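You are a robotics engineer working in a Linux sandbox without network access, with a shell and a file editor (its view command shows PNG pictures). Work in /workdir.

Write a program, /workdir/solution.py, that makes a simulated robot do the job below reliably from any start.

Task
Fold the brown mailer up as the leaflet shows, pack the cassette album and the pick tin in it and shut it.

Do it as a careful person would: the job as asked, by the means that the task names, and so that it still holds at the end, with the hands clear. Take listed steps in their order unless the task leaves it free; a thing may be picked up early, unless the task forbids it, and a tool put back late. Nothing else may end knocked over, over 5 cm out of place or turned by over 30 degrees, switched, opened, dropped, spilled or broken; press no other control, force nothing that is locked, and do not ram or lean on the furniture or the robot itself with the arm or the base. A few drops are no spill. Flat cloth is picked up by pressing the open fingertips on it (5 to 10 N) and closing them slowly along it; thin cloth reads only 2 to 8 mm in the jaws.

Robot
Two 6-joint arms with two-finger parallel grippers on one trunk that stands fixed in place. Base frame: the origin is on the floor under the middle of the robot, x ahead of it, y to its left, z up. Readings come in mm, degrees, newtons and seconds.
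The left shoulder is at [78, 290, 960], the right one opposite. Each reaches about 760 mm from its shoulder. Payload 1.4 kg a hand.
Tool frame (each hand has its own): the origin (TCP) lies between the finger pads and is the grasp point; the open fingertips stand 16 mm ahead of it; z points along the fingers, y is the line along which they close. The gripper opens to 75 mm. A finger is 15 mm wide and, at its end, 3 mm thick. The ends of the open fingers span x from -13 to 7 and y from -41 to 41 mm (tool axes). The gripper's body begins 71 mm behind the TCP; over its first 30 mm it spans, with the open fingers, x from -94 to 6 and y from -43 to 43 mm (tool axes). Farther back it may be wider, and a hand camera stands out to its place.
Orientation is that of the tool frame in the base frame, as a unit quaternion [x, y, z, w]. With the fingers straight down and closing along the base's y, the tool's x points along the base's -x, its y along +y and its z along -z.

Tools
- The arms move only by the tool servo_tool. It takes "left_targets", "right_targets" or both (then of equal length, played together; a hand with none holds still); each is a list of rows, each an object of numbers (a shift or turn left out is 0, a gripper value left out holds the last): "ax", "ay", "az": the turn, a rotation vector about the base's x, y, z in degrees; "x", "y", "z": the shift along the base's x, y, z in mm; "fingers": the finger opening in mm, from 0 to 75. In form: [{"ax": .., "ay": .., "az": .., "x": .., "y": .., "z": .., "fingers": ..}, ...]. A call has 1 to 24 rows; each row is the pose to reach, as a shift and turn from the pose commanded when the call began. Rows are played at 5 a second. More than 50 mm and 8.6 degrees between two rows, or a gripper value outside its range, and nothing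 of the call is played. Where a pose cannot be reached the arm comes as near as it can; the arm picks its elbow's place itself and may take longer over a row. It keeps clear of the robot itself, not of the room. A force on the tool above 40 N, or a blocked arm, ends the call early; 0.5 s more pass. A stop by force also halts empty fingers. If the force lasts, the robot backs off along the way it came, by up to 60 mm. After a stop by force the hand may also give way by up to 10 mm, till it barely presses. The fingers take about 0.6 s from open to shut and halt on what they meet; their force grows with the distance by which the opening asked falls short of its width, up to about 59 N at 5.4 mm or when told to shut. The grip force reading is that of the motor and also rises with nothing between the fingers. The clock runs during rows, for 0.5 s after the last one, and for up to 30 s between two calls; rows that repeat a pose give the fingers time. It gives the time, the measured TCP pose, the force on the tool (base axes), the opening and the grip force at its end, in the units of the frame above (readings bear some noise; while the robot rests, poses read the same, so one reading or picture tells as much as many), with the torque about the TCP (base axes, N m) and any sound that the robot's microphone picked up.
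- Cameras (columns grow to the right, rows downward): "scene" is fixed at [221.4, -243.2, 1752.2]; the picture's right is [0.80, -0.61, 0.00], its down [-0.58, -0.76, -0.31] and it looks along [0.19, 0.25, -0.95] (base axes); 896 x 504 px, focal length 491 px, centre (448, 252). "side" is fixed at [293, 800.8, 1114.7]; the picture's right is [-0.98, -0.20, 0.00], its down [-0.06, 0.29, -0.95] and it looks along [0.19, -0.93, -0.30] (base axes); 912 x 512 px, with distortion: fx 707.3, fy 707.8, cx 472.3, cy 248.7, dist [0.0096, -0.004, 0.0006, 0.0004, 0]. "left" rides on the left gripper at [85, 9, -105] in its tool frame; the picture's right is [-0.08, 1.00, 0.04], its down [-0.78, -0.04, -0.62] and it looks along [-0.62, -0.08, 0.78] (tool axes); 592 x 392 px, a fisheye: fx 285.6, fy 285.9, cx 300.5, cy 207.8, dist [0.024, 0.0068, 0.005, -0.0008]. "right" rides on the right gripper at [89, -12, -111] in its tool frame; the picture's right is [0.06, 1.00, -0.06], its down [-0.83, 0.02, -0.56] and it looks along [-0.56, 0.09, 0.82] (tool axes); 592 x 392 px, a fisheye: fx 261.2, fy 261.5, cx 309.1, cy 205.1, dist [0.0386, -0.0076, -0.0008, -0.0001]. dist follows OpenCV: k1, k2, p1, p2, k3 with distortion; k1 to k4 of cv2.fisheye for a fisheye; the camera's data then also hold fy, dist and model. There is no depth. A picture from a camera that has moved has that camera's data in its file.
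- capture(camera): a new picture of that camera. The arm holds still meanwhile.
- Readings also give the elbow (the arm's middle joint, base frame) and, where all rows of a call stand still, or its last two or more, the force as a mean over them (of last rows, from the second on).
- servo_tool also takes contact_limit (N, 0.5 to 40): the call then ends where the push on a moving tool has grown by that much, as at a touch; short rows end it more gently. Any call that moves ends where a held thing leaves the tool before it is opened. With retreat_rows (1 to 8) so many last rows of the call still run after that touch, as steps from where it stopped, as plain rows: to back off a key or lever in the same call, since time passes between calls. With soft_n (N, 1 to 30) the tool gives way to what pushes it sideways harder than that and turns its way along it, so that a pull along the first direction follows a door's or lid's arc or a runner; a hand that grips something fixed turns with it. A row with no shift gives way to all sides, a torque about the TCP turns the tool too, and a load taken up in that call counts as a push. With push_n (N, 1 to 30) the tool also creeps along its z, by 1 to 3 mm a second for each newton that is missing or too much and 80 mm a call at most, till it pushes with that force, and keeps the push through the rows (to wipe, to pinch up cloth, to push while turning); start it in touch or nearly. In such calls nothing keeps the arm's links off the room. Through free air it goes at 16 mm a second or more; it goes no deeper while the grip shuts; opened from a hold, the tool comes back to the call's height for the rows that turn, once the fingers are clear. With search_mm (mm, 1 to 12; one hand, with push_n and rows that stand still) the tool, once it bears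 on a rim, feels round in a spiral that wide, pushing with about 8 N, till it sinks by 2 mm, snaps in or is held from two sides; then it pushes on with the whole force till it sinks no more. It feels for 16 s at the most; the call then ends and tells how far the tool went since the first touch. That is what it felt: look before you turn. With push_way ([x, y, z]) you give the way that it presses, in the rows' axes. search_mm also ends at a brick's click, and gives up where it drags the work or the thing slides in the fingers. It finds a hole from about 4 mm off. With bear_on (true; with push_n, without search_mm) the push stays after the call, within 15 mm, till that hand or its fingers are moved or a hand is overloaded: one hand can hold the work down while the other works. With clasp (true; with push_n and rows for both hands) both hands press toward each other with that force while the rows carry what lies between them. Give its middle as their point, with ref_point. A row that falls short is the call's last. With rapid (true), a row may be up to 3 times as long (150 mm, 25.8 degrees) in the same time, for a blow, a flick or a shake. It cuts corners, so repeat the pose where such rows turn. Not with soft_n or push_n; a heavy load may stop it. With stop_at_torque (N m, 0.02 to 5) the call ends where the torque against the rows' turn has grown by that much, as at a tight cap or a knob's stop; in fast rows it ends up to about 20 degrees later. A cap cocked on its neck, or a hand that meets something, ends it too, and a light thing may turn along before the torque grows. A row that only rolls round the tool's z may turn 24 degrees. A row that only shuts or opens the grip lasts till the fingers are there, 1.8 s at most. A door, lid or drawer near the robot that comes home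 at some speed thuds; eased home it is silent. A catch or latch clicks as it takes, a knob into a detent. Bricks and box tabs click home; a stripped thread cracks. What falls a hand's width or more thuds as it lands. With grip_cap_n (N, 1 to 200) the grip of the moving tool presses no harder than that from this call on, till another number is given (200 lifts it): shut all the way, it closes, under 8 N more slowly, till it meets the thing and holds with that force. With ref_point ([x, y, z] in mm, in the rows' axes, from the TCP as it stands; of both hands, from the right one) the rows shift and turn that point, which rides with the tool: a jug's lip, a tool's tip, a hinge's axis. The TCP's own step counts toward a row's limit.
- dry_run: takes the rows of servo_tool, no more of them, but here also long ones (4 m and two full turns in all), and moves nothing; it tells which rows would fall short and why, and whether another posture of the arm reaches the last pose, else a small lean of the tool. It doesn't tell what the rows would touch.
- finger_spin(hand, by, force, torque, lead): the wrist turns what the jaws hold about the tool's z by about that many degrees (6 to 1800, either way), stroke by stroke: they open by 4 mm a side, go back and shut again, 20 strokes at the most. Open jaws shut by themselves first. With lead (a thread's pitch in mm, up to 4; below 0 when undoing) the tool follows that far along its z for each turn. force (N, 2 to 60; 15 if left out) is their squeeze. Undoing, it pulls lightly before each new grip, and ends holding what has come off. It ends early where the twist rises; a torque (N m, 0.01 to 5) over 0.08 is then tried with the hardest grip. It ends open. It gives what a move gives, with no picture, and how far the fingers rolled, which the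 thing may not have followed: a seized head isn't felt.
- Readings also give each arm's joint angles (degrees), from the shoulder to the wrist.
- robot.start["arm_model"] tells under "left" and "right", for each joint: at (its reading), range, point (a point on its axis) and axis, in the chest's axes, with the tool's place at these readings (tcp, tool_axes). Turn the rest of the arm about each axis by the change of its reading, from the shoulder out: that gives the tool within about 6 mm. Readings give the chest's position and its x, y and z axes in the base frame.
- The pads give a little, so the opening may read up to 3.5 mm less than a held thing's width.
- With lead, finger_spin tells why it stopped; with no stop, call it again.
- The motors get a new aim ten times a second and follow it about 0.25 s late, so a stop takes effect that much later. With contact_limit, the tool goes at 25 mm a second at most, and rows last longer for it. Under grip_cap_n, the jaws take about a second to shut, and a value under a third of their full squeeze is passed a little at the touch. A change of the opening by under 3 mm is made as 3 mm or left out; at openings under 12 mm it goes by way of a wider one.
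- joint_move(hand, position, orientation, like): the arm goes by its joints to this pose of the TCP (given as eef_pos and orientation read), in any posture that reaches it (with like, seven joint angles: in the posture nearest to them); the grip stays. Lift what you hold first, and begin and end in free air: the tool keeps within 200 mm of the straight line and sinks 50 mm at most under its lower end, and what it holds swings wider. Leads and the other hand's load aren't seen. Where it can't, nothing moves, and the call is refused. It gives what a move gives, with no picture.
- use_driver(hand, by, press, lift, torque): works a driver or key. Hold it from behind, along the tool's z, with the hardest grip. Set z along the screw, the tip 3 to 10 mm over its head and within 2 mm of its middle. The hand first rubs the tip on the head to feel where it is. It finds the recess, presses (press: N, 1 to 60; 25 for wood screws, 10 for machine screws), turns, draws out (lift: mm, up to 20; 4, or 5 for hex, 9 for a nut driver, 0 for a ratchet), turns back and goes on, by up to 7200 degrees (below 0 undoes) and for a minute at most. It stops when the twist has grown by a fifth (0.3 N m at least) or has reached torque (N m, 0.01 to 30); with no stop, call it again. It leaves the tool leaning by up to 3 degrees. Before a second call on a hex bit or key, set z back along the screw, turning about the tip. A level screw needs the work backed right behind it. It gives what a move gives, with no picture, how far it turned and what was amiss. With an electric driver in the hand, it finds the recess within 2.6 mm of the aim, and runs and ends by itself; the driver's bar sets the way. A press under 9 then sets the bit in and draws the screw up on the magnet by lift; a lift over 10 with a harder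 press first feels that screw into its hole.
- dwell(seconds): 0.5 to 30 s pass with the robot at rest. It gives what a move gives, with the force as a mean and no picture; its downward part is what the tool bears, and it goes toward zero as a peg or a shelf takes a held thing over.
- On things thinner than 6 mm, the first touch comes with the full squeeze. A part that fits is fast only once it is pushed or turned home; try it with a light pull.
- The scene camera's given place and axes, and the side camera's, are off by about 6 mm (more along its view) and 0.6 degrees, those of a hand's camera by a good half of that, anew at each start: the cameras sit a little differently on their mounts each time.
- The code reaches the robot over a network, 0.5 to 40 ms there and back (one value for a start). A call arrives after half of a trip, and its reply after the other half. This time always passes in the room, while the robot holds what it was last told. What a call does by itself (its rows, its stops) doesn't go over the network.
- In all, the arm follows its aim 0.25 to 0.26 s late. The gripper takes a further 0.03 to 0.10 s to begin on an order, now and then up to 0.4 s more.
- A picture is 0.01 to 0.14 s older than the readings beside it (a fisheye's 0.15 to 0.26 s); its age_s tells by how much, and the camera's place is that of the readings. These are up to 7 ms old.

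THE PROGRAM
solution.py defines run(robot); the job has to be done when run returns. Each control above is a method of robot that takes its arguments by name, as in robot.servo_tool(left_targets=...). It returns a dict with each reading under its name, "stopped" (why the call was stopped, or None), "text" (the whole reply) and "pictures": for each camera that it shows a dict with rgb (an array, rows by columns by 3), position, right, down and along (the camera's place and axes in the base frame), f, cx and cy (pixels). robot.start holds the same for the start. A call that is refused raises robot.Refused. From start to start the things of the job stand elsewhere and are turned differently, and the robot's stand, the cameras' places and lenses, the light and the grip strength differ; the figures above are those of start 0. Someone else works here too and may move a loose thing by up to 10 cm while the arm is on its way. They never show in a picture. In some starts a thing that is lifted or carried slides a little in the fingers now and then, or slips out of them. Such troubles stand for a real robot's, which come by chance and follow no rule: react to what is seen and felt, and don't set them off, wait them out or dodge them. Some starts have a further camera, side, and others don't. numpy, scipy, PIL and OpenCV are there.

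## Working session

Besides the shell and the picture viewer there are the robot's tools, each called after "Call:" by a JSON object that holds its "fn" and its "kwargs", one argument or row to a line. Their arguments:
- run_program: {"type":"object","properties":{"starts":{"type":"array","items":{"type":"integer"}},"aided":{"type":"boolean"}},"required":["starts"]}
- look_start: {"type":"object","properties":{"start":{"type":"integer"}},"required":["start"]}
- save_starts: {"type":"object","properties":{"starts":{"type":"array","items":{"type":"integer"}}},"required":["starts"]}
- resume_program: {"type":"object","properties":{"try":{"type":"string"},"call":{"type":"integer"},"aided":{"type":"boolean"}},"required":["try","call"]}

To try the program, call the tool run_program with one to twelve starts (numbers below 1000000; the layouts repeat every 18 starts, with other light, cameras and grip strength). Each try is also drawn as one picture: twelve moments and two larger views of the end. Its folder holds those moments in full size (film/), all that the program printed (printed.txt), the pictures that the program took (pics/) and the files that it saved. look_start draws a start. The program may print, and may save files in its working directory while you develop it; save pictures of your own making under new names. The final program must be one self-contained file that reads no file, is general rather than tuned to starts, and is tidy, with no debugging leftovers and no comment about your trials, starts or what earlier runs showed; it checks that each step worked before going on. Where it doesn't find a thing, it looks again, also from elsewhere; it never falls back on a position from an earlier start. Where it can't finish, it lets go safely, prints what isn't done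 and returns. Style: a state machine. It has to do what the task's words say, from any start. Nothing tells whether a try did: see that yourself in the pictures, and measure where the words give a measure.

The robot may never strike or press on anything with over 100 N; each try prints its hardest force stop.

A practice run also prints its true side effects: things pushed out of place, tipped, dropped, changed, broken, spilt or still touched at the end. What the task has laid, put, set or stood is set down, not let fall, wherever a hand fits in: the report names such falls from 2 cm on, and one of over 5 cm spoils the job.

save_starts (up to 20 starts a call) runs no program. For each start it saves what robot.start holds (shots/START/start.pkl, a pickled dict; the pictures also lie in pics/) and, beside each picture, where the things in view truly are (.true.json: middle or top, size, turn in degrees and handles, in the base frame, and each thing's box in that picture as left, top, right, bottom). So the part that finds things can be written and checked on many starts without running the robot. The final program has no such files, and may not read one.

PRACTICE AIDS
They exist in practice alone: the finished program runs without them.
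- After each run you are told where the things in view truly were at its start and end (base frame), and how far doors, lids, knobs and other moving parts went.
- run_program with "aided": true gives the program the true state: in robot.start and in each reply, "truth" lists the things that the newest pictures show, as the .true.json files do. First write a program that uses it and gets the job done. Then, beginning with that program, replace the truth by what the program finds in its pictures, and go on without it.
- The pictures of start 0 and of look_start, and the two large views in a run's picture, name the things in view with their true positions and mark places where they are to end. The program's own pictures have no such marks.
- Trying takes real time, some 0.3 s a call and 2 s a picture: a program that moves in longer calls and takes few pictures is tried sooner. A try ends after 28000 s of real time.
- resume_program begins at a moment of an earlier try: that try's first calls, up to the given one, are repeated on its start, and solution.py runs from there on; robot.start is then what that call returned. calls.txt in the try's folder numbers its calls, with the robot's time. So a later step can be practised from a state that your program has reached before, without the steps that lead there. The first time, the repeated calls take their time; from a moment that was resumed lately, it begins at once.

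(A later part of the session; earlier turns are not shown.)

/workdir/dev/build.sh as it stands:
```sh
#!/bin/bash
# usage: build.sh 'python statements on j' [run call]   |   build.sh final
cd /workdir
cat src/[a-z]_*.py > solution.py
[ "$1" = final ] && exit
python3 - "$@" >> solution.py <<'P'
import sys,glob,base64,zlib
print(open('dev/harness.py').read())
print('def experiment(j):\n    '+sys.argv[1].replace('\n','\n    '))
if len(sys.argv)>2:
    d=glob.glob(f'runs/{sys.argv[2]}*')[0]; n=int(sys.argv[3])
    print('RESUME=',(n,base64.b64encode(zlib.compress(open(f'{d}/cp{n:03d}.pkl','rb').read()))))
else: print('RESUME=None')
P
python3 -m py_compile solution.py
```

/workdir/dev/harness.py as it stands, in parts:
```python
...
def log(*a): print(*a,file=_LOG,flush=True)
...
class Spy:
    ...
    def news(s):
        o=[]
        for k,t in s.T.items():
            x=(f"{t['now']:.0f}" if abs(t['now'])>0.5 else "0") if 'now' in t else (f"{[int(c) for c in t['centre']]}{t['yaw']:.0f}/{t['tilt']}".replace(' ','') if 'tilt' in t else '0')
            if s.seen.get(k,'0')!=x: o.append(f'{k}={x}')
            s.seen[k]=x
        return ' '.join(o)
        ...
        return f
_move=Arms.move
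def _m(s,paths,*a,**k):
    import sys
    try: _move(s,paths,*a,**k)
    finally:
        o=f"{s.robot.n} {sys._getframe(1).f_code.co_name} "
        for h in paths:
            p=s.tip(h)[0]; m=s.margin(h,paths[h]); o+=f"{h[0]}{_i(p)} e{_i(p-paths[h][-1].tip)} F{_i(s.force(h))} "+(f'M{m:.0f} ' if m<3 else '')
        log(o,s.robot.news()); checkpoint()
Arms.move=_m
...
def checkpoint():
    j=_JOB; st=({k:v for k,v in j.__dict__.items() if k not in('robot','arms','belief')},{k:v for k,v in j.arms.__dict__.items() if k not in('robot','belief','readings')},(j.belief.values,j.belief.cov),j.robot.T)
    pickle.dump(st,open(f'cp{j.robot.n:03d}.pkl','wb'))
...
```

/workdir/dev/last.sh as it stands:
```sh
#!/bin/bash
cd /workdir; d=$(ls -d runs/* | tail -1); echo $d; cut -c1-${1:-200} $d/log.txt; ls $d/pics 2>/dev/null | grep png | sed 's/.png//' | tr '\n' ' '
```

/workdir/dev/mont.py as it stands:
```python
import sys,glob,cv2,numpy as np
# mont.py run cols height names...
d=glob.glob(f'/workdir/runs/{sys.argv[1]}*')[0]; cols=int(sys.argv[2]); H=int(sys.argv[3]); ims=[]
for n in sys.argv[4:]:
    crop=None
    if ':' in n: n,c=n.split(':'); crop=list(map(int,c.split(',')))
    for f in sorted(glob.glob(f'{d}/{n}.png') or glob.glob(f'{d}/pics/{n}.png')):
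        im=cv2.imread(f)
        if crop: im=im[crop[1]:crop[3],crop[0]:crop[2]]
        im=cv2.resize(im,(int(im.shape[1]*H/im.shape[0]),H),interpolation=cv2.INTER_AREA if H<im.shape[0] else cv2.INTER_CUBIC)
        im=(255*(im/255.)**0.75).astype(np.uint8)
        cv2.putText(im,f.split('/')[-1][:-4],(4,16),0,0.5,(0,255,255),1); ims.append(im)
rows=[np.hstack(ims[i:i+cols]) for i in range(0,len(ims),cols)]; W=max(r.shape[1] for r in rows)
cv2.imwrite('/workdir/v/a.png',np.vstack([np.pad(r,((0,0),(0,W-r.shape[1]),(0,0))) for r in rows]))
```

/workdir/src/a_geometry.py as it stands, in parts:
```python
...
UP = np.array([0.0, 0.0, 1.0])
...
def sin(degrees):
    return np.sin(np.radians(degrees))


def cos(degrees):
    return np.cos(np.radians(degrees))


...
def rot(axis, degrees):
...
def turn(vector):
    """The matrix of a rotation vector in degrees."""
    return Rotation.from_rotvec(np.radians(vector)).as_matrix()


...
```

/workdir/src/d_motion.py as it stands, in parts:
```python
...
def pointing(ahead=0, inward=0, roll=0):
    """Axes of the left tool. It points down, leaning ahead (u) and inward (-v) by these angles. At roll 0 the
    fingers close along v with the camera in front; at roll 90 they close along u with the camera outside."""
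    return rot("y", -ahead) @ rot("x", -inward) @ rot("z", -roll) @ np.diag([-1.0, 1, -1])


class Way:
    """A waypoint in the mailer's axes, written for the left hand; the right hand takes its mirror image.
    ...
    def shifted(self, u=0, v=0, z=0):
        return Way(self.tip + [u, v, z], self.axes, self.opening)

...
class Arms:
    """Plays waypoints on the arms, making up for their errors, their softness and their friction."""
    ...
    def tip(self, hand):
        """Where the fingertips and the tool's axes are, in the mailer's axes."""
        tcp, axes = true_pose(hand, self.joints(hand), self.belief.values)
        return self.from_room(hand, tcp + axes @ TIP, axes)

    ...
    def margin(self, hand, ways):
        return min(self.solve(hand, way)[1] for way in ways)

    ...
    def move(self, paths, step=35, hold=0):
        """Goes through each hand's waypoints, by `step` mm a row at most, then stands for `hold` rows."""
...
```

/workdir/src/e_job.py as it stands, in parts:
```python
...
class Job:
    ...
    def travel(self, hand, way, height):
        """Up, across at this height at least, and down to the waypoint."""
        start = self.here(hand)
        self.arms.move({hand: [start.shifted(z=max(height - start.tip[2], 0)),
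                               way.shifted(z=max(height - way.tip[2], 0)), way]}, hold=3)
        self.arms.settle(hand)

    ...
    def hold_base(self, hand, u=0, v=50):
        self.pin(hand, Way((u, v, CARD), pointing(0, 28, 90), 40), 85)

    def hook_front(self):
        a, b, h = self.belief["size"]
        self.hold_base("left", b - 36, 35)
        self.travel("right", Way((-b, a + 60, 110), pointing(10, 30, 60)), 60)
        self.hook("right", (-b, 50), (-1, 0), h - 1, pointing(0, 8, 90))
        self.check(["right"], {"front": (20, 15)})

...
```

```bash
cd /workdir && dev/last.sh
```

```text
runs/035_start0
55 AID (0.0 0.0 -0.2) 0 bm=[395,-36,739]-85/0 ca=[509,304,771]-88/0 pt=[470,-324,746]140/0 lfe=1 F=1 B=76 L=1 rbe=-4 rlw=32
56 travel l(22 35 14) e(2 0 -1) F(0 0 0)  lbe=-4 B=74
57 pin l(18 36 2) e(-3 1 -1) F(-2 2 20)  
58 travel r(-58 158 109) e(-1 -1 -1) F(1 0 0)  
59 travel r(-105 52 13) e(-1 2 -1) F(-1 0 0)  
60 experiment r(-106 51 3) e(-2 1 1) F(-1 0 8)  
61 snap ('right',) 
62 experiment r(-96 50 4) e(4 0 2) F(-5 1 2)  
63 experiment r(-96 50 5) e(4 0 2) F(-4 1 -1)  F=2
64 experiment r(-96 50 6) e(5 0 2) F(-3 0 -2)  
65 snap ('right',) 
66 experiment r(-97 50 3) e(4 0 2) F(-3 -1 12)  F=1
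67 experiment r(-95 51 4) e(5 1 2) F(-7 -1 11)  
68 snap ('right',) 
69 experiment r(-94 50 5) e(6 0 3) F(-7 -2 4)  
70 experiment r(-93 51 8) e(8 1 3) F(-5 1 -3)  bm=[396,-36,739]-85/0 F=4
71 experiment r(-92 50 12) e(8 0 3) F(-6 1 -4)  bm=[397,-36,739]-85/0 F=7
72 experiment r(-91 51 17) e(8 1 3) F(-5 2 -4)  bm=[397,-36,739]-84/0 F=12
73 experiment r(-66 41 28) e(31 -9 8) F(0 -1 -1)  bm=[398,-36,739]-84/0 F=0
74 experiment r(-62 39 35) e(33 -11 9) F(0 0 -1)  
75 snap ('right',) 
76 experiment r(-70 40 10) e(30 -10 8) F(-1 -1 1)  
77 experiment r(-104 50 15) e(4 0 1) F(2 -1 -2)  
78 travel r(-88 50 15) e(1 0 0) F(-1 0 1)  
79 experiment r(-92 48 3) e(-3 -2 1) F(1 -1 12)  
80 snap ('right',) 
81 experiment r(-77 47 5) e(8 -3 3) F(-3 2 2)  
82 experiment r(-77 46 5) e(8 -4 2) F(-2 0 0)  
83 experiment r(-77 47 6) e(8 -3 2) F(-2 0 -1)  
84 snap ('right',) 
85 experiment r(-78 46 4) e(7 -4 2) F(-1 -1 12)  
   ?? 86 ['right hand out of reach, approached as far as the arm can: row 2 (row 2: the arm would meet the other arm; short by 4.0 mm and 1.0 degrees)']
86 experiment r(-77 47 4) e(8 -3 2) F(-2 -3 13)  
87 snap ('right',) 
   ?? 88 ['right hand out of reach, approached as far as the arm can: row 2 (row 2: the arm would meet the other arm; short by 4.0 mm and 1.0 degrees)']
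88 experiment r(-77 47 4) e(8 -3 2) F(-2 -2 13)  
   ?? 89 ['right hand out of reach, approached as far as the arm can: row 1 (row 1: the arm would meet the other arm; short by 5.0 mm and 0.0 degrees)']
89 experiment r(-77 47 4) e(8 -3 -1) F(-3 -2 14)  
   ?? 90 ['right hand out of reach, approached as far as the arm can: row 2 (row 2: the arm would meet the other arm; short by 4.0 mm and 0.0 degrees)']
90 experiment r(-77 47 4) e(8 -3 -5) F(-2 -3 13)  
   ?? 91 ['right hand out of reach, approached as far as the arm can: row 2 (row 2: the arm would meet the other arm; short by 5.0 mm and 0.0 degrees)']
91 experiment r(-77 47 4) e(7 -3 -10) F(-3 -2 14)  
   ?? 92 ['right hand out of reach, approached as far as the arm can: row 2 (row 2: the arm would meet the other arm; short by 4.0 mm and 0.0 degrees)']
92 experiment r(-77 47 4) e(5 -3 -16) F(-3 -2 14)  
   ?? 93 ['right hand out of reach, approached as far as the arm can: row 2 (row 2: the arm would meet the other arm; short by 5.0 mm and 0.0 degrees)']
93 experiment r(-77 47 4) e(3 -3 -23) F(-2 -2 14)  
94 snap ('right',) 
   !! 95 {'stopped': 'stopped in row 5 (right hand): the force on the tool passed its limit at 48 N (the readings are from after the stop); the commanded pose is now the measured one', 'stopped in row
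95 experiment r(-79 47 4) e(6 -3 1) F(0 -1 16)  
File "solution.py", line 649, in move | File "solution.py", line 680, in play | <run_path>.Failed: a move was stopped: stopped in row 5 (right hand): the force on the tool passed its limit at 48 N (th
96 snap ('scene',) 
END bm=[398,-36,739]-84/0 ca=[509,304,771]-88/0 pt=[470,-324,746]140/0 lfe=1 lbe=-4 B=74 L=1 rbe=-4 rlw=32
077_scene 085_right 090_right 093_right 101_right 107_right 112_right 115_right 123_right 125_scene 
```

```bash
cd /workdir && python3 dev/mont.py 035 4 400 085_right:270,130,390,250 090_right:270,130,390,250 093_right:270,130,390,250 101_right:270,130,390,250
```

```text
(no output)
```

View /workdir/v/a.png

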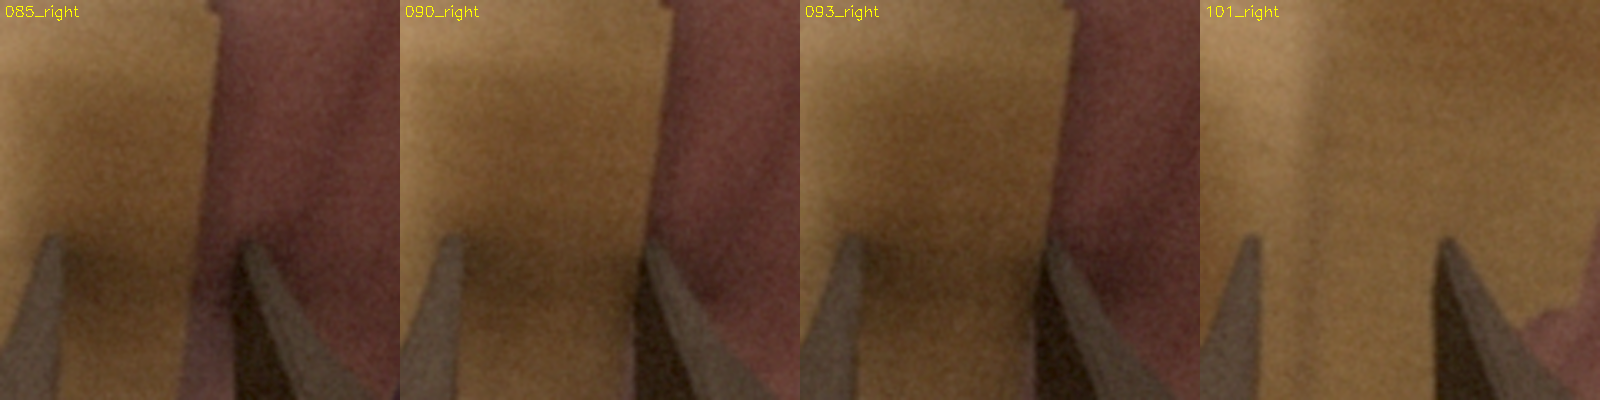

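```bash
cd /workdir
python3 - <<'E'
from dev.ed import *
sub('hook','''
    def hook(self, hand, hinge, out, length, axes, push=7, opening=30, top=60):
        """Sets a fingertip on the table by a flat panel's edge, presses on the edge and whisks it up
        so far that it stays clear of the table."""
        hinge, out = np.array([*hinge, 0.0]), np.array([*out, 0.0])
        finger, axes = np.sign(axes[:, 1] @ out), turn(8 * np.cross(UP, out)) @ axes

        def at(radius, rise, push=0, down=0):
            return Way(hinge + radius * (out * cos(rise) + UP * sin(rise)), axes, opening, finger, -push * out - down * UP)

        self.travel(hand, at(length + 4, 0).shifted(z=12), 60)
        self.arms.move({hand: [at(length + 4, 0, 0, 4)]}, 5, hold=2)
        hinge[2] = np.clip(self.arms.tip(hand)[0][2] - at(length, 0).tip[2], -3, 2)
        self.arms.move({hand: [at(length + 4, 0, 0, 1), at(length, 0, 4, 2)]}, 4, hold=2)
        hinge += out * np.clip((self.arms.tip(hand)[0] - at(length, 0).tip) @ out, -6, 0)
        self.arms.move({hand: [at(length, 0, 3, 12), at(length, 0, push, 10)]}, 4, hold=2)
        self.arms.move({hand: [at(length, rise, push * (1 - rise / 180)) for rise in (10, 35, top)]}, 30)
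        self.arms.move({hand: [at(length, top).shifted(*(30 * out + 10 * UP))]}, 25, hold=5)
''')
rep('self.hold_base("left", b - 36, 35)','self.hold_base("left", b - 33, 50)')
rep('self.hook("right", (-b, 50), (-1, 0), h - 1, pointing(0, 8, 90))','self.hook("right", (-b, 55), (-1, 0), h - 1, pointing(0, 0, 90))')
E
dev/build.sh 'j.check([]); j.hook_front(); need("F",10); j.fold_front(); need("F",60)
j.unpin("left"); j.hold_base("left",0,70); j.fold_front_ear("right"); snap("scene"); j.fold_back_ear("right"); snap("scene")' 025 55
```

```text
(no output)
```

Call:
{"fn": "resume_program", "kwargs": {
  "try": "025_start0",
  "call": 55,
  "aided": true
}}

```text
start 0: the program ran to its end; ended at 125 s after 11 calls; force stops 0; side effects: order is still touched; picture: runs/036_start0/film.png
truly, at the start (base frame, mm): brown mailer middle [386.0, 23.0, 739.0], turned -93.0 degrees; cassette album middle [509.0, 304.0, 771.0], turned -88.0 degrees; brown mailer inside top [390.0, 23.0, 740.0], turned -93.0 degrees; pick tin middle [470.0, -324.0, 746.0], turned 140.0 degrees; brown mailer left front ear middle [308.0, 147.0, 739.0], turned to -0.0 degrees (shut 90.0, open 0.0); brown mailer left outer wall middle [393.0, 151.0, 739.0], turned to -0.0 degrees (shut 90.0, open 0.0); brown mailer left wall top middle [394.0, 183.0, 739.0], turned to 0.0 degrees (shut 90.0, open 0.0); brown mailer front wall middle [301.0, 27.0, 739.0], turned to 0.0 degrees (shut 90.0, open 0.0); brown mailer left inner wall middle [396.0, 215.0, 739.0], turned to 0.0 degrees (shut 90.0, open 0.0); brown mailer left back ear middle [477.0, 139.0, 739.0], turned to 0.0 degrees (shut 90.0, open 0.0); brown mailer back wall middle [472.0, 19.0, 739.0], turned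 to -0.0 degrees (shut 90.0, open 0.0); brown mailer right front ear middle [296.0, -93.0, 739.0], turned to -0.0 degrees (shut 90.0, open 0.0); brown mailer right outer wall middle [380.0, -104.0, 739.0], turned to -0.0 degrees (shut 90.0, open 0.0); brown mailer left lid wing middle [562.0, 123.0, 739.0], turned to 0.0 degrees (shut 90.0, open 0.0); brown mailer lid middle [556.0, 15.0, 739.0], turned to -0.0 degrees (shut 90.0, open 0.0); brown mailer right wall top middle [378.0, -137.0, 739.0], turned to 0.0 degrees (shut 90.0, open 0.0)
truly, at the end (base frame, mm): brown mailer middle [397.0, -37.0, 739.0], turned -84.0 degrees; cassette album middle [509.0, 304.0, 771.0], turned -88.0 degrees; brown mailer inside top [400.0, -36.0, 740.0], turned -84.0 degrees; pick tin middle [470.0, -324.0, 746.0], turned 140.0 degrees; brown mailer back wall middle [462.0, -30.0, 767.0], turned to 72.5 degrees (shut 90.0, open 0.0); brown mailer left outer wall middle [384.0, 90.0, 739.0], turned to 0.0 degrees (shut 90.0, open 0.0); brown mailer left back ear middle [451.0, 90.0, 765.0], turned to -3.8 degrees (shut 90.0, open 0.0); brown mailer front wall middle [312.0, -45.0, 739.0], turned to 0.5 degrees (shut 90.0, open 0.0); brown mailer right front ear middle [325.0, -164.0, 739.0], turned to 0.0 degrees (shut 90.0, open 0.0); brown mailer left wall top middle [381.0, 123.0, 739.0], turned to 0.1 degrees (shut 90.0, open 0.0); brown mailer left front ear middle [301.0, 74.0, 740.0], turned to 1.0 degrees (shut 90.0, open 0.0); brown mailer lid middle [486.0, -27.0, 847.0], turned to 0.4 degrees (shut 90.0, open 0.0); brown mailer left lid wing middle [476.0, 80.0, 848.0], turned to 0.1 degrees (shut 90.0, open 0.0); brown mailer left inner wall middle [377.0, 155.0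, 739.0], turned to 0.0 degrees (shut 90.0, open 0.0); brown mailer right outer wall middle [410.0, -164.0, 739.0], turned to 0.0 degrees (shut 90.0, open 0.0); brown mailer right wall top middle [413.0, -196.0, 739.0], turned to -0.0 degrees (shut 90.0, open 0.0)
truly, parts that move: brown mailer left front ear turns from 90 (shut) to 0 (open) degrees: -0 at the start, -0 to 1 on the way, 1 at the end; brown mailer left outer wall turns from 90 (shut) to 0 (open) degrees: -0 at the start, -0 to -0 on the way, 0 at the end; brown mailer left wall top turns from 90 (shut) to 0 (open) degrees: 0 at the start, 0 to 0.1 on the way, 0.1 at the end; brown mailer front wall turns from 90 (shut) to 0 (open) degrees: 0 at the start, 0 to 1.2 on the way, 0.5 at the end; brown mailer left inner wall turns from 90 (shut) to 0 (open) degrees: 0 at the start, 0 to 0 on the way, 0 at the end; brown mailer left back ear turns from 90 (shut) to 0 (open) degrees: 0 at the start, -3.8 to 0 on the way, -3.8 at the end; brown mailer back wall turns from 90 (shut) to 0 (open) degrees: -0 at the start, -0 to 76.2 on the way, 72.5 at the end; brown mailer right front ear turns from 90 (shut) to 0 (open) degrees: -0 at the start, -0 to -0 on the way, 0 at the end
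```

```bash
cd /workdir && dev/last.sh
```

```text
runs/036_start0
55 AID (0.0 0.0 -0.2) 0 bm=[395,-36,739]-85/0 ca=[509,304,771]-88/0 pt=[470,-324,746]140/0 lfe=1 F=1 B=76 L=1 rbe=-4 rlw=32
56 travel l(26 50 14) e(2 0 -1) F(0 0 0)  lbe=-4 B=73 L=0
57 pin l(20 52 2) e(-4 2 -1) F(-2 3 22)  
58 travel r(-57 157 109) e(-1 -1 -1) F(1 0 0)  
59 travel r(-105 56 14) e(-1 1 0) F(0 0 0)  
60 hook r(-105 56 3) e(-1 1 1) F(-2 1 8)  
61 hook r(-97 53 4) e(4 -2 1) F(-3 0 1)  F=0
62 hook r(-96 54 4) e(1 -1 0) F(-7 -1 14)  
63 hook r(-45 46 58) e(22 -9 4) F(1 0 -1)  bm=[397,-37,739]-84/0 B=72
64 hook r(-97 57 65) e(1 2 1) F(0 0 0)  
65 AID (0.0 0.2 0.0) [164] 
File "solution.py", line 1030, in experiment | File "solution.py", line 1018, in need | <run_path>.Failed: F=0.5 | 
66 snap ('scene',) 
END bm=[397,-37,739]-84/0 ca=[509,304,771]-88/0 pt=[470,-324,746]140/0 lfe=1 lbe=-4 B=72 rbe=-4 rlw=32
077_scene 090_right 091_scene 
```

```bash
cd /workdir && python3 - <<'E'
from dev.ed import *
rep("        log(o,s.robot.news()); checkpoint()","        if not QUIET: log(o,s.robot.news())\n        checkpoint()",'dev/harness.py')
rep("_move=Arms.move","QUIET=[]\n_move=Arms.move",'dev/harness.py')
E
dev/build.sh 'j.check([]); a,b,h=j.belief["size"]; A=j.arms; H="right"; QUIET.append(1)
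A.move({H:[Way((-b, a + 60, 110), pointing(0, 0, 90))]})
j.pin("left", Way((35,-10,CARD),pointing(-8,20,60),60)); L=h-1
for lean,side,push,op in((8,0,7,30),(8,0,11,30),(8,0,4,30),(4,0,7,60),(13,0,7,30),(8,15,7,30),(8,-8,7,30),(8,30,7,30),(20,0,7,30)):
    j.check([]); dz=dr=0
    def at(r,rise,push=0,down=0): return Way((-b-r*cos(rise)+dr,35,r*sin(rise)+dz),rot("y",-lean)@pointing(0,side,90),op,-1,(push,0,-down))
    j.travel(H,at(L+4,0).shifted(z=12),40)
    A.move({H:[at(L+4,0,0,4)]},5,hold=2); dz=A.tip(H)[0][2]-at(L,0).tip[2]; o=[round(dz,1)]
    A.move({H:[at(L+4,0,0,1),at(L,0,4,1)]},4,hold=2); e=A.tip(H)[0]-at(L,0).tip; dr=max(e[0],0); o+=[_v(e),_i(A.force(H))]
    A.move({H:[at(L,0,3,12),at(L,0,push,10)]},4,hold=2); o+=[_v(A.tip(H)[0]-at(L,0).tip),_i(A.force(H))]
    for r in(8,16,25,25,25,25):
        A.move({H:[at(L,r,push)]},10); F=j.robot.T["F"]["now"]; o+=[f"F{F:.1f}/{A.tip(H)[0][2]-at(L,F).tip[2]:.1f}"]
        if F<4: break
    log((lean,side,push,op),*o)
    A.move({H:[j.here(H).shifted(z=5),at(L+15,30)]},15)' 017 17
```

```text
(no output)
```

Call:
{"fn": "resume_program", "kwargs": {
  "try": "017_start0",
  "call": 17,
  "aided": true
}}

```text
start 0: the program ran to its end; ended at 114 s after 57 calls; force stops 0; side effects: order back is still touched; picture: runs/037_start0/film.png
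truly, at the start (base frame, mm): brown mailer middle [386.0, 23.0, 739.0], turned -93.0 degrees; cassette album middle [509.0, 304.0, 771.0], turned -88.0 degrees; brown mailer inside top [390.0, 23.0, 740.0], turned -93.0 degrees; pick tin middle [470.0, -324.0, 746.0], turned 140.0 degrees; brown mailer left front ear middle [308.0, 147.0, 739.0], turned to -0.0 degrees (shut 90.0, open 0.0); brown mailer left outer wall middle [393.0, 151.0, 739.0], turned to -0.0 degrees (shut 90.0, open 0.0); brown mailer left wall top middle [394.0, 183.0, 739.0], turned to 0.0 degrees (shut 90.0, open 0.0); brown mailer front wall middle [301.0, 27.0, 739.0], turned to 0.0 degrees (shut 90.0, open 0.0); brown mailer left inner wall middle [396.0, 215.0, 739.0], turned to 0.0 degrees (shut 90.0, open 0.0); brown mailer left back ear middle [477.0, 139.0, 739.0], turned to 0.0 degrees (shut 90.0, open 0.0); brown mailer back wall middle [472.0, 19.0, 739.0], turned to -0.0 degrees (shut 90.0, open 0.0); brown mailer right front ear middle [296.0, -93.0, 739.0], turned to -0.0 degrees (shut 90.0, open 0.0); brown mailer right outer wall middle [380.0, -104.0, 739.0], turned to -0.0 degrees (shut 90.0, open 0.0); brown mailer left lid wing middle [562.0, 123.0, 739.0], turned to 0.0 degrees (shut 90.0, open 0.0); brown mailer lid middle [556.0, 15.0, 739.0], turned to -0.0 degrees (shut 90.0, open 0.0); brown mailer right wall top middle [378.0, -137.0, 739.0], turned to 0.0 degrees (shut 90.0, open 0.0)
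truly, at the end (base frame, mm): brown mailer middle [388.0, 22.0, 739.0], turned -92.0 degrees; cassette album middle [509.0, 304.0, 771.0], turned -88.0 degrees; brown mailer inside top [392.0, 22.0, 741.0], turned -92.0 degrees; pick tin middle [470.0, -324.0, 746.0], turned 140.0 degrees; brown mailer back wall middle [474.0, 19.0, 739.0], turned to 0.0 degrees (shut 90.0, open 0.0); brown mailer front wall middle [303.0, 26.0, 739.0], turned to 0.9 degrees (shut 90.0, open 0.0); brown mailer right front ear middle [299.0, -94.0, 739.0], turned to -0.0 degrees (shut 90.0, open 0.0); brown mailer right back ear middle [467.0, -101.0, 739.0], turned to 0.0 degrees (shut 90.0, open 0.0); brown mailer right outer wall middle [383.0, -105.0, 739.0], turned to 0.7 degrees (shut 90.0, open 0.0); brown mailer lid middle [558.0, 15.0, 739.0], turned to 0.0 degrees (shut 90.0, open 0.0); brown mailer left back ear middle [477.0, 139.0, 739.0], turned to 0.0 degrees (shut 90.0, open 0.0); brown mailer left outer wall middle [393.0, 150.0, 739.0], turned to 0.7 degrees (shut 90.0, open 0.0); brown mailer right wall top middle [381.0, -138.0, 740.0], turned to -0.0 degrees (shut 90.0, open 0.0); brown mailer left front ear middle [309.0, 146.0, 739.0], turned to -0.0 degrees (shut 90.0, open 0.0); brown mailer right lid wing middle [554.0, -93.0, 739.0], turned to 0.0 degrees (shut 90.0, open 0.0); brown mailer left wall top middle [395.0, 182.0, 740.0], turned to -0.0 degrees (shut 90.0, open 0.0)
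truly, parts that move: brown mailer left front ear turns from 90 (shut) to 0 (open) degrees: -0 at the start, -0 to -0 on the way, -0 at the end; brown mailer left outer wall turns from 90 (shut) to 0 (open) degrees: -0 at the start, -0 to 0.7 on the way, 0.7 at the end; brown mailer left wall top turns from 90 (shut) to 0 (open) degrees: 0 at the start, 0 to 0 on the way, -0 at the end; brown mailer front wall turns from 90 (shut) to 0 (open) degrees: 0 at the start, 0 to 1.2 on the way, 0.9 at the end; brown mailer left inner wall turns from 90 (shut) to 0 (open) degrees: 0 at the start, 0 to 0 on the way, 0 at the end; brown mailer left back ear turns from 90 (shut) to 0 (open) degrees: 0 at the start, 0 to 0 on the way, 0 at the end; brown mailer back wall turns from 90 (shut) to 0 (open) degrees: -0 at the start, -0 to 3 on the way, 0 at the end; brown mailer right front ear turns from 90 (shut) to 0 (open) degrees: -0 at the start, -0 to -0 on the way, -0 at the end
```

```bash
cd /workdir && dev/last.sh
```

```text
runs/037_start0
17 AID (0.0 0.0 0.3) 0 bm=[386,23,739]-93/0 ca=[509,304,771]-88/0 pt=[470,-324,746]140/0
20 AID (0.0 0.0 0.3) 0 
(8, 0, 7, 30) 1.2 (3.0 0.1 1.5) (-5 1 2) (0.4 0.5 0.3) (-7 -1 11) F-0.0/8.4
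26 AID (-1.0 0.0 0.3) 0 bm=[387,23,739]-93/0 low=1 F=1 row=1
(8, 0, 11, 30) 1.6 (3.2 -1.9 1.4) (-4 1 1) (1.5 -1.0 0.2) (-9 -1 10) F-0.0/8.8
32 AID (-1.0 0.0 0.3) 0 
(8, 0, 4, 30) 1.4 (3.8 -0.5 1.3) (-4 2 1) (-0.1 -0.0 -0.2) (-5 1 10) F0.7/7.3
38 AID (-1.0 0.0 0.3) 0 
   ?? 39 ['right hand out of reach, approached as far as the arm can: row 2 (row 2: the arm would meet the other arm; short by 6.0 mm and 3.0 degrees)']
(4, 0, 7, 60) 1.3 (3.4 -1.1 2.5) (-3 2 0) (1.0 -0.5 -0.1) (-4 -2 8) F-0.0/10.4
   ?? 44 ['right hand out of reach, approached as far as the arm can: row 3 (row 3: the arm would meet the other arm; short by 8.0 mm and 0.0 degrees)']
44 AID (-1.0 0.0 0.3) 0 
(13, 0, 7, 30) 1.9 (4.0 0.5 3.0) (-4 2 1) (0.3 0.8 -0.0) (-6 -2 11) F-0.0/9.6
50 AID (0.0 0.0 0.0) 0 bm=[388,23,739]-92/0
(8, 15, 7, 30) 1.8 (2.1 -2.1 2.3) (-4 2 1) (0.0 -0.8 0.4) (-7 1 11) F-0.0/8.9
56 AID (0.0 0.0 0.0) 0 
   ?? 57 ['right hand out of reach, approached as far as the arm can: row 5 (row 5: the arm would meet the other arm; short by 1.0 mm and 4.0 degrees)']
(8, -8, 7, 30) 2.9 (1.9 1.9 2.4) (-5 1 0) (0.6 1.7 0.2) (-6 -2 7) F0.0/10.7
   ?? 62 ['right hand out of reach, approached as far as the arm can: row 2 (row 2: the arm would meet the other arm; short by 7.0 mm and 0.0 degrees)']
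62 AID (0.0 1.0 0.0) 0 bm=[388,22,739]-92/0
   ?? 63 ['right hand out of reach, approached as far as the arm can: row 1 (row 1: the arm would meet the other arm; short by 9.0 mm and 1.0 degrees)']
(8, 30, 7, 30) 1.7 (-10.0 23.0 0.6) (-7 11 21) (-10.1 24.3 -0.6) (-8 9 29) F-0.0/21.6
68 AID (0.0 1.0 0.0) 0 F=0
(20, 0, 7, 30) 1.5 (2.0 -0.4 1.6) (-5 2 2) (0.1 0.5 0.1) (-7 1 15) F-0.0/8.2
END bm=[388,22,739]-92/0 ca=[509,304,771]-88/0 pt=[470,-324,746]140/0 low=1 F=1 row=1
023_right 
```

```bash
cd /workdir && grep -h "fold_front " runs/027*/log.txt | cut -c1-150; cat > dev/t1.py <<'E'
from dev.clr import *
j=job((386,23,-3)); a,b,h=j.belief['size']
W=[Way((-b-h,45,0),rot("y",-l)@pointing(0,0,90),op,f,(9,0,0)) for l,op,f in((8,30,-1),(3,75,-1),(0,3,1),(-10,3,1),(-18,3,1))]
print([round(j.arms.margin('right',[w])) for w in W])
for p,o in(((45,0),(-10,30,0)),((45,0),(0,45,0)),((45,0),(0,35,40)),((45,0),(-10,35,90)),((45,0),(0,55,0)),((45,0),(-10,45,20))):
    H=Way((*p,3),pointing(*o),3,0,(0,0,-16)); print(p,o,round(j.arms.margin('left',[H])),[gap(j,H,w) for w in W])
E
python3 -m dev.t1
```

```text
65 fold_front r(-69 57 43) e(-6 2 -2) F(-7 1 4)  bm=[404,-38,739]-81/0 F=70
66 fold_front r(-25 55 31) e(0 0 0) F(-4 1 4)  lfe=0 F=132
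67 fold_front r(-93 53 88) e(2 -2 3) F(0 0 -1)  F=74
[20, 33, 15, 20, 24]
(45, 0) (-10, 30, 0) 40 [20, 4, 23, 7, 7]
(45, 0) (0, 45, 0) 45 [24, 21, 25, 16, 12]
(45, 0) (0, 35, 40) 56 [60, 15, 58, 36, 15]
(45, 0) (-10, 35, 90) 50 [63, 22, 53, 27, 6]
(45, 0) (0, 55, 0) 35 [43, 41, 43, 33, 28]
(45, 0) (-10, 45, 20) 43 [54, 42, 52, 44, 36]
```

```bash
cd /workdir && dev/build.sh 'j.check([]); a,b,h=j.belief["size"]; A=j.arms; H="right"; QUIET.append(1)
A.move({H:[Way((-b, a + 60, 110), pointing(0, 0, 90))]})
j.pin("left", Way((35,0,CARD),pointing(-10,45,20))); L=h-1
for lean,side,push,op,f in((8,0,7,30,-1),(8,0,12,30,-1),(3,0,7,75,-1),(0,0,7,3,1),(-10,0,7,3,1),(-18,0,7,3,1),(8,12,7,30,-1),(14,0,7,30,-1),(-12,12,7,3,1)):
    dz=dr=0
    def at(r,rise,push=0,down=0): return Way((-b-r*cos(rise)+dr-3*(f>0),45,r*sin(rise)+dz),rot("y",-lean)@pointing(0,side,90),op,f,(push,0,-down))
    j.travel(H,at(L+4,0).shifted(z=12),40)
    A.move({H:[at(L+4,0,0,4)]},5,hold=2); dz=A.tip(H)[0][2]-at(L,0).tip[2]; o=[round(dz,1)]
    A.move({H:[at(L+4,0,0,1),at(L,0,4,1)]},4,hold=2); e=A.tip(H)[0]-at(L,0).tip; dr=np.clip(e[0],0,7); o+=[_v(e),_i(A.force(H))]
    A.move({H:[at(L,0,3,12),at(L,0,push,10),at(L,0,push,0)]},2,hold=2); o+=[_v(A.tip(H)[0]-at(L,0).tip),_i(A.force(H))]
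    for r in(4,10,17,25,25,25,25):
        A.move({H:[at(L,r,push)]},3,hold=2); F=j.robot.T["F"]["now"]; o+=[f"F{F:.1f}/{A.tip(H)[0][2]-at(L,F).tip[2]:.1f}/{A.force(H)[2]:.0f}"]
        if F<1.5: break
    log((lean,side,push,op),*o)
    A.move({H:[j.here(H).shifted(z=5),at(L+15,30)]},15)' 017 17
```

```text
(no output)
```

Call:
{"fn": "resume_program", "kwargs": {
  "try": "017_start0",
  "call": 17,
  "aided": true
}}

```text
start 0: the program ran to its end; ended at 159 s after 72 calls; force stops 0; side effects: order is still touched; picture: runs/038_start0/film.png
truly, at the start (base frame, mm): brown mailer middle [386.0, 23.0, 739.0], turned -93.0 degrees; cassette album middle [509.0, 304.0, 771.0], turned -88.0 degrees; brown mailer inside top [390.0, 23.0, 740.0], turned -93.0 degrees; pick tin middle [470.0, -324.0, 746.0], turned 140.0 degrees; brown mailer left front ear middle [308.0, 147.0, 739.0], turned to -0.0 degrees (shut 90.0, open 0.0); brown mailer left outer wall middle [393.0, 151.0, 739.0], turned to -0.0 degrees (shut 90.0, open 0.0); brown mailer left wall top middle [394.0, 183.0, 739.0], turned to 0.0 degrees (shut 90.0, open 0.0); brown mailer front wall middle [301.0, 27.0, 739.0], turned to 0.0 degrees (shut 90.0, open 0.0); brown mailer left inner wall middle [396.0, 215.0, 739.0], turned to 0.0 degrees (shut 90.0, open 0.0); brown mailer left back ear middle [477.0, 139.0, 739.0], turned to 0.0 degrees (shut 90.0, open 0.0); brown mailer back wall middle [472.0, 19.0, 739.0], turned to -0.0 degrees (shut 90.0, open 0.0); brown mailer right front ear middle [296.0, -93.0, 739.0], turned to -0.0 degrees (shut 90.0, open 0.0); brown mailer right outer wall middle [380.0, -104.0, 739.0], turned to -0.0 degrees (shut 90.0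, open 0.0); brown mailer left lid wing middle [562.0, 123.0, 739.0], turned to 0.0 degrees (shut 90.0, open 0.0); brown mailer lid middle [556.0, 15.0, 739.0], turned to -0.0 degrees (shut 90.0, open 0.0); brown mailer right wall top middle [378.0, -137.0, 739.0], turned to 0.0 degrees (shut 90.0, open 0.0)
truly, at the end (base frame, mm): brown mailer middle [394.0, 20.0, 739.0], turned -90.0 degrees; cassette album middle [509.0, 304.0, 771.0], turned -88.0 degrees; brown mailer inside top [398.0, 20.0, 740.0], turned -90.0 degrees; pick tin middle [470.0, -324.0, 746.0], turned 140.0 degrees; brown mailer back wall middle [480.0, 20.0, 739.0], turned to -0.0 degrees (shut 90.0, open 0.0); brown mailer front wall middle [309.0, 20.0, 739.0], turned to -0.0 degrees (shut 90.0, open 0.0); brown mailer right front ear middle [310.0, -100.0, 739.0], turned to 0.4 degrees (shut 90.0, open 0.0); brown mailer left back ear middle [479.0, 140.0, 739.0], turned to 0.1 degrees (shut 90.0, open 0.0); brown mailer left outer wall middle [394.0, 148.0, 739.0], turned to 0.4 degrees (shut 90.0, open 0.0); brown mailer lid middle [564.0, 20.0, 739.0], turned to 0.2 degrees (shut 90.0, open 0.0); brown mailer right back ear middle [479.0, -100.0, 739.0], turned to 0.1 degrees (shut 90.0, open 0.0); brown mailer right outer wall middle [394.0, -107.0, 739.0], turned to 0.4 degrees (shut 90.0, open 0.0); brown mailer left wall top middle [394.0, 180.0, 739.0], turned to -0.0 degrees (shut 90.0, open 0.0); brown mailer left lid wing middle [565.0, 129.0, 739.0], turned to -0.0 degrees (shut 90.0, open 0.0); brown mailer left front ear middle [310.0, 140.0, 739.0], turned to 0.0 degrees (shut 90.0, open 0.0); brown mailer right wall top middle [394.0, -140.0, 739.0], turned to -0.0 degrees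 (shut 90.0, open 0.0)
truly, parts that move: brown mailer left front ear turns from 90 (shut) to 0 (open) degrees: -0 at the start, -0 to -0 on the way, 0 at the end; brown mailer left outer wall turns from 90 (shut) to 0 (open) degrees: -0 at the start, -0 to 0.8 on the way, 0.4 at the end; brown mailer left wall top turns from 90 (shut) to 0 (open) degrees: 0 at the start, 0 to 0 on the way, -0 at the end; brown mailer front wall turns from 90 (shut) to 0 (open) degrees: 0 at the start, 0 to 11.7 on the way, -0 at the end; brown mailer left inner wall turns from 90 (shut) to 0 (open) degrees: 0 at the start, 0 to 0 on the way, 0 at the end; brown mailer left back ear turns from 90 (shut) to 0 (open) degrees: 0 at the start, 0 to 0.1 on the way, 0.1 at the end; brown mailer back wall turns from 90 (shut) to 0 (open) degrees: -0 at the start, -0 to 3.8 on the way, -0 at the end; brown mailer right front ear turns from 90 (shut) to 0 (open) degrees: -0 at the start, -0 to 0.4 on the way, 0.4 at the end
```

```bash
cd /workdir && dev/last.sh
```

```text
runs/038_start0
17 AID (0.0 0.0 0.3) 0 bm=[386,23,739]-93/0 ca=[509,304,771]-88/0 pt=[470,-324,746]140/0
(8, 0, 7, 30) 1.5 (2.6 1.0 1.7) (-4 1 1) (1.4 1.2 1.1) (-6 -2 3) F2.8/1.8/-2 F0.5/15.4/-1
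(8, 0, 12, 30) 1.0 (5.1 0.2 1.4) (-3 2 2) (3.0 0.8 1.4) (-9 0 3) F1.5/2.2/-2 F5.7/3.7/-3 F7.1/9.9/-2 F11.7/13.8/-3 F0.1/31.9/-3
(3, 0, 7, 75) 0.6 (3.9 0.6 1.2) (-3 2 2) (1.7 0.8 1.4) (-5 -1 4) F2.9/2.9/-2 F5.3/5.3/-3 F6.5/10.6/-3 F0.0/28.0/-1
(0, 0, 7, 3) 1.3 (6.7 -1.1 0.4) (-2 2 2) (1.8 -0.8 0.7) (-5 -2 5) F2.7/1.8/-2 F5.8/3.7/-3 F7.1/9.5/-3 F0.0/26.4/-1
(-10, 0, 7, 3) 1.3 (8.1 -2.1 0.5) (-2 2 1) (4.3 -1.5 0.9) (-4 -3 4) F2.9/1.7/-2 F5.9/3.3/-3 F7.4/8.6/-2 F0.0/23.7/-1
(-18, 0, 7, 3) 1.3 (8.0 -2.7 0.7) (-2 2 2) (3.7 -2.7 0.8) (-3 -1 3) F2.1/1.9/-1 F0.7/6.7/-1
(8, 12, 7, 30) 1.6 (11.2 -1.4 2.7) (-1 1 1) (6.1 -1.9 1.8) (-5 0 6) F0.4/9.5/-1
(14, 0, 7, 30) 1.8 (10.4 -1.8 4.1) (-1 0 1) (5.9 -1.3 3.7) (-5 1 4) F-0.0/10.8/-1
(-12, 12, 7, 3) 1.9 (11.2 -1.6 0.8) (-2 1 2) (5.9 0.6 1.0) (-5 1 3) F-0.0/4.6/-1
END bm=[394,20,739]-90/0 ca=[509,304,771]-88/0 pt=[470,-324,746]140/0
023_right 
```

```bash
cd /workdir
dev/build.sh 'j.check([]); a,b,h=j.belief["size"]; A=j.arms; H="right"; QUIET.append(1)
A.move({H:[Way((-b, a + 60, 110), pointing(0, 0, 90))]})
j.pin("left", Way((12,0,CARD),pointing(0,35,40),50))
def trial(hinge,out,L,roll,keys,first,lean2,second):
    hinge=np.array(hinge,float); out=np.array(out,float); T=lambda:"/".join(str(j.robot.T[k]["now"]) for k in keys)
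    for lean,rises in((0,first),(lean2,second)):
        ax=turn(lean*np.cross(UP,out))@pointing(0,0,roll); d=np.zeros(3)
        def at(r,rise,push=0,down=0): return Way(hinge+d+r*(out*cos(rise)+UP*sin(rise))+4*out,ax,3,0,-push*out-down*UP)
        j.travel(H,at(L+4,0).shifted(z=12),14)
        A.move({H:[at(L+4,0,0,4)]},5,hold=2); d[2]=A.tip(H)[0][2]; o=[T(),round(d[2],1)]
        A.move({H:[at(L+4,0,0,1),at(L,0,4,1)]},4,hold=2); e=(A.tip(H)[0]-at(L,0).tip)@out; d+=out*np.clip(e,-7,0); o+=[round(e,1),_i(A.force(H)),T()]
        A.move({H:[at(L,0,3,8),at(L,0,7,4),at(L,0,7,0)]},2,hold=2); o+=[_v(A.tip(H)[0]-at(L,0).tip),_i(A.force(H))]
        for r in rises:
            A.move({H:[at(L,r,7-r/25)]},3); o+=[f"{r}:{T()}"]
        A.move({H:[at(L,r),at(L+6,r)]},3); o+=["rel",T()]; A.move({H:[at(L+6,r)]},hold=20); log(*o,T())
trial((-b,45,0),(-1,0,0),h-1,90,["F"],(9,4),6,(8,16,25,35,45,60))
A.move({H:[j.here(H).shifted(z=40),Way((0,a+2*h+12,60),pointing())]}); j.check([])
trial((0,a+h+3,0),(0,1,0),h-1,0,["row","rwt","riw"],(15,28,14),6,(15,30,45,60))' 017 17
```

```text
(no output)
```

Call:
{"fn": "resume_program", "kwargs": {
  "try": "017_start0",
  "call": 17,
  "aided": true
}}

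```text
start 0: the program ran to its end; ended at 117 s after 43 calls; force stops 0; side effects: order is still touched; order right inner is still touched; picture: runs/039_start0/film.png
truly, at the start (base frame, mm): brown mailer middle [386.0, 23.0, 739.0], turned -93.0 degrees; cassette album middle [509.0, 304.0, 771.0], turned -88.0 degrees; brown mailer inside top [390.0, 23.0, 740.0], turned -93.0 degrees; pick tin middle [470.0, -324.0, 746.0], turned 140.0 degrees; brown mailer left front ear middle [308.0, 147.0, 739.0], turned to -0.0 degrees (shut 90.0, open 0.0); brown mailer left outer wall middle [393.0, 151.0, 739.0], turned to -0.0 degrees (shut 90.0, open 0.0); brown mailer left wall top middle [394.0, 183.0, 739.0], turned to 0.0 degrees (shut 90.0, open 0.0); brown mailer front wall middle [301.0, 27.0, 739.0], turned to 0.0 degrees (shut 90.0, open 0.0); brown mailer left inner wall middle [396.0, 215.0, 739.0], turned to 0.0 degrees (shut 90.0, open 0.0); brown mailer left back ear middle [477.0, 139.0, 739.0], turned to 0.0 degrees (shut 90.0, open 0.0); brown mailer back wall middle [472.0, 19.0, 739.0], turned to -0.0 degrees (shut 90.0, open 0.0); brown mailer right front ear middle [296.0, -93.0, 739.0], turned to -0.0 degrees (shut 90.0, open 0.0); brown mailer right outer wall middle [380.0, -104.0, 739.0], turned to -0.0 degrees (shut 90.0, open 0.0); brown mailer left lid wing middle [562.0, 123.0, 739.0], turned to 0.0 degrees (shut 90.0, open 0.0); brown mailer lid middle [556.0, 15.0, 739.0], turned to -0.0 degrees (shut 90.0, open 0.0); brown mailer right wall top middle [378.0, -137.0, 739.0], turned to 0.0 degrees (shut 90.0, open 0.0)
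truly, at the end (base frame, mm): brown mailer middle [389.0, 18.0, 739.0], turned -93.0 degrees; cassette album middle [509.0, 304.0, 771.0], turned -88.0 degrees; brown mailer inside top [393.0, 18.0, 740.0], turned -93.0 degrees; pick tin middle [470.0, -324.0, 746.0], turned 140.0 degrees; brown mailer right inner wall middle [380.0, -159.0, 774.0], turned to 11.0 degrees (shut 90.0, open 0.0); brown mailer right wall top middle [381.0, -141.0, 748.0], turned to 38.8 degrees (shut 90.0, open 0.0); brown mailer back wall middle [475.0, 14.0, 739.0], turned to 0.0 degrees (shut 90.0, open 0.0); brown mailer front wall middle [304.0, 22.0, 739.0], turned to 0.0 degrees (shut 90.0, open 0.0); brown mailer right outer wall middle [383.0, -110.0, 742.0], turned to 6.2 degrees (shut 90.0, open 0.0); brown mailer left outer wall middle [395.0, 145.0, 739.0], turned to 0.0 degrees (shut 90.0, open 0.0); brown mailer left back ear middle [479.0, 133.0, 739.0], turned to 0.0 degrees (shut 90.0, open 0.0); brown mailer right back ear middle [467.0, -106.0, 739.0], turned to 0.0 degrees (shut 90.0, open 0.0); brown mailer right front ear middle [299.0, -98.0, 739.0], turned to 0.0 degrees (shut 90.0, open 0.0); brown mailer left front ear middle [311.0, 142.0, 739.0], turned to 0.0 degrees (shut 90.0, open 0.0); brown mailer left wall top middle [397.0, 178.0, 739.0], turned to -0.0 degrees (shut 90.0, open 0.0); brown mailer lid middle [559.0, 9.0, 739.0], turned to -0.0 degrees (shut 90.0, open 0.0)
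truly, parts that move: brown mailer left front ear turns from 90 (shut) to 0 (open) degrees: -0 at the start, -0 to -0 on the way, 0 at the end; brown mailer left outer wall turns from 90 (shut) to 0 (open) degrees: -0 at the start, -0 to -0 on the way, 0 at the end; brown mailer left wall top turns from 90 (shut) to 0 (open) degrees: 0 at the start, 0 to 0 on the way, -0 at the end; brown mailer front wall turns from 90 (shut) to 0 (open) degrees: 0 at the start, 0 to 7.9 on the way, 0 at the end; brown mailer left inner wall turns from 90 (shut) to 0 (open) degrees: 0 at the start, 0 to 0 on the way, -0 at the end; brown mailer left back ear turns from 90 (shut) to 0 (open) degrees: 0 at the start, 0 to 0 on the way, 0 at the end; brown mailer back wall turns from 90 (shut) to 0 (open) degrees: -0 at the start, -0 to -0 on the way, 0 at the end; brown mailer right front ear turns from 90 (shut) to 0 (open) degrees: -0 at the start, -0 to -0 on the way, 0 at the end
```

```bash
cd /workdir && dev/last.sh 300
```

```text
runs/039_start0
17 AID (0.0 0.0 0.3) 0 bm=[386,23,739]-93/0 ca=[509,304,771]-88/0 pt=[470,-324,746]140/0
0.0 1.0 -3.4 (-4 2 2) -0.0 (1.2 2.1 1.1) (-7 0 4) 9:7.4 4:3.1 rel 1.3 1.3
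1.3 1.8 -3.9 (-3 1 0) 2.0 (1.6 -0.9 1.8) (-6 2 0) 8:7.9 16:-0.0 25:-0.0 35:0.0 45:0.0 60:0.0 rel 0.0 0.0
41 AID (0.0 0.0 0.0) 0 bm=[389,18,739]-93/0
0.0/-0.0/-0.0 -0.9 -0.8 (-2 5 0) 0.2/0.1/0.1 (0.3 -0.7 0.9) (-2 7 0) 15:2.7/4.7/4.5 28:3.4/10.6/10.2 14:1.1/6.3/6.3 rel 0.4/0.7/0.9 0.4/0.7/0.8
0.4/0.7/0.8 -0.5 -0.7 (-2 5 0) 0.5/0.8/0.9 (0.7 -0.5 0.8) (-2 7 0) 15:3.8/5.0/4.6 30:4.9/11.1/10.6 45:2.8/25.4/15.1 60:-0.0/46.1/15.8 rel 6.2/38.8/11.1 6.2/38.8/11.0
END bm=[389,18,739]-93/0 ca=[509,304,771]-88/0 pt=[470,-324,746]140/0 row=6 rwt=39 riw=11
023_right 
```

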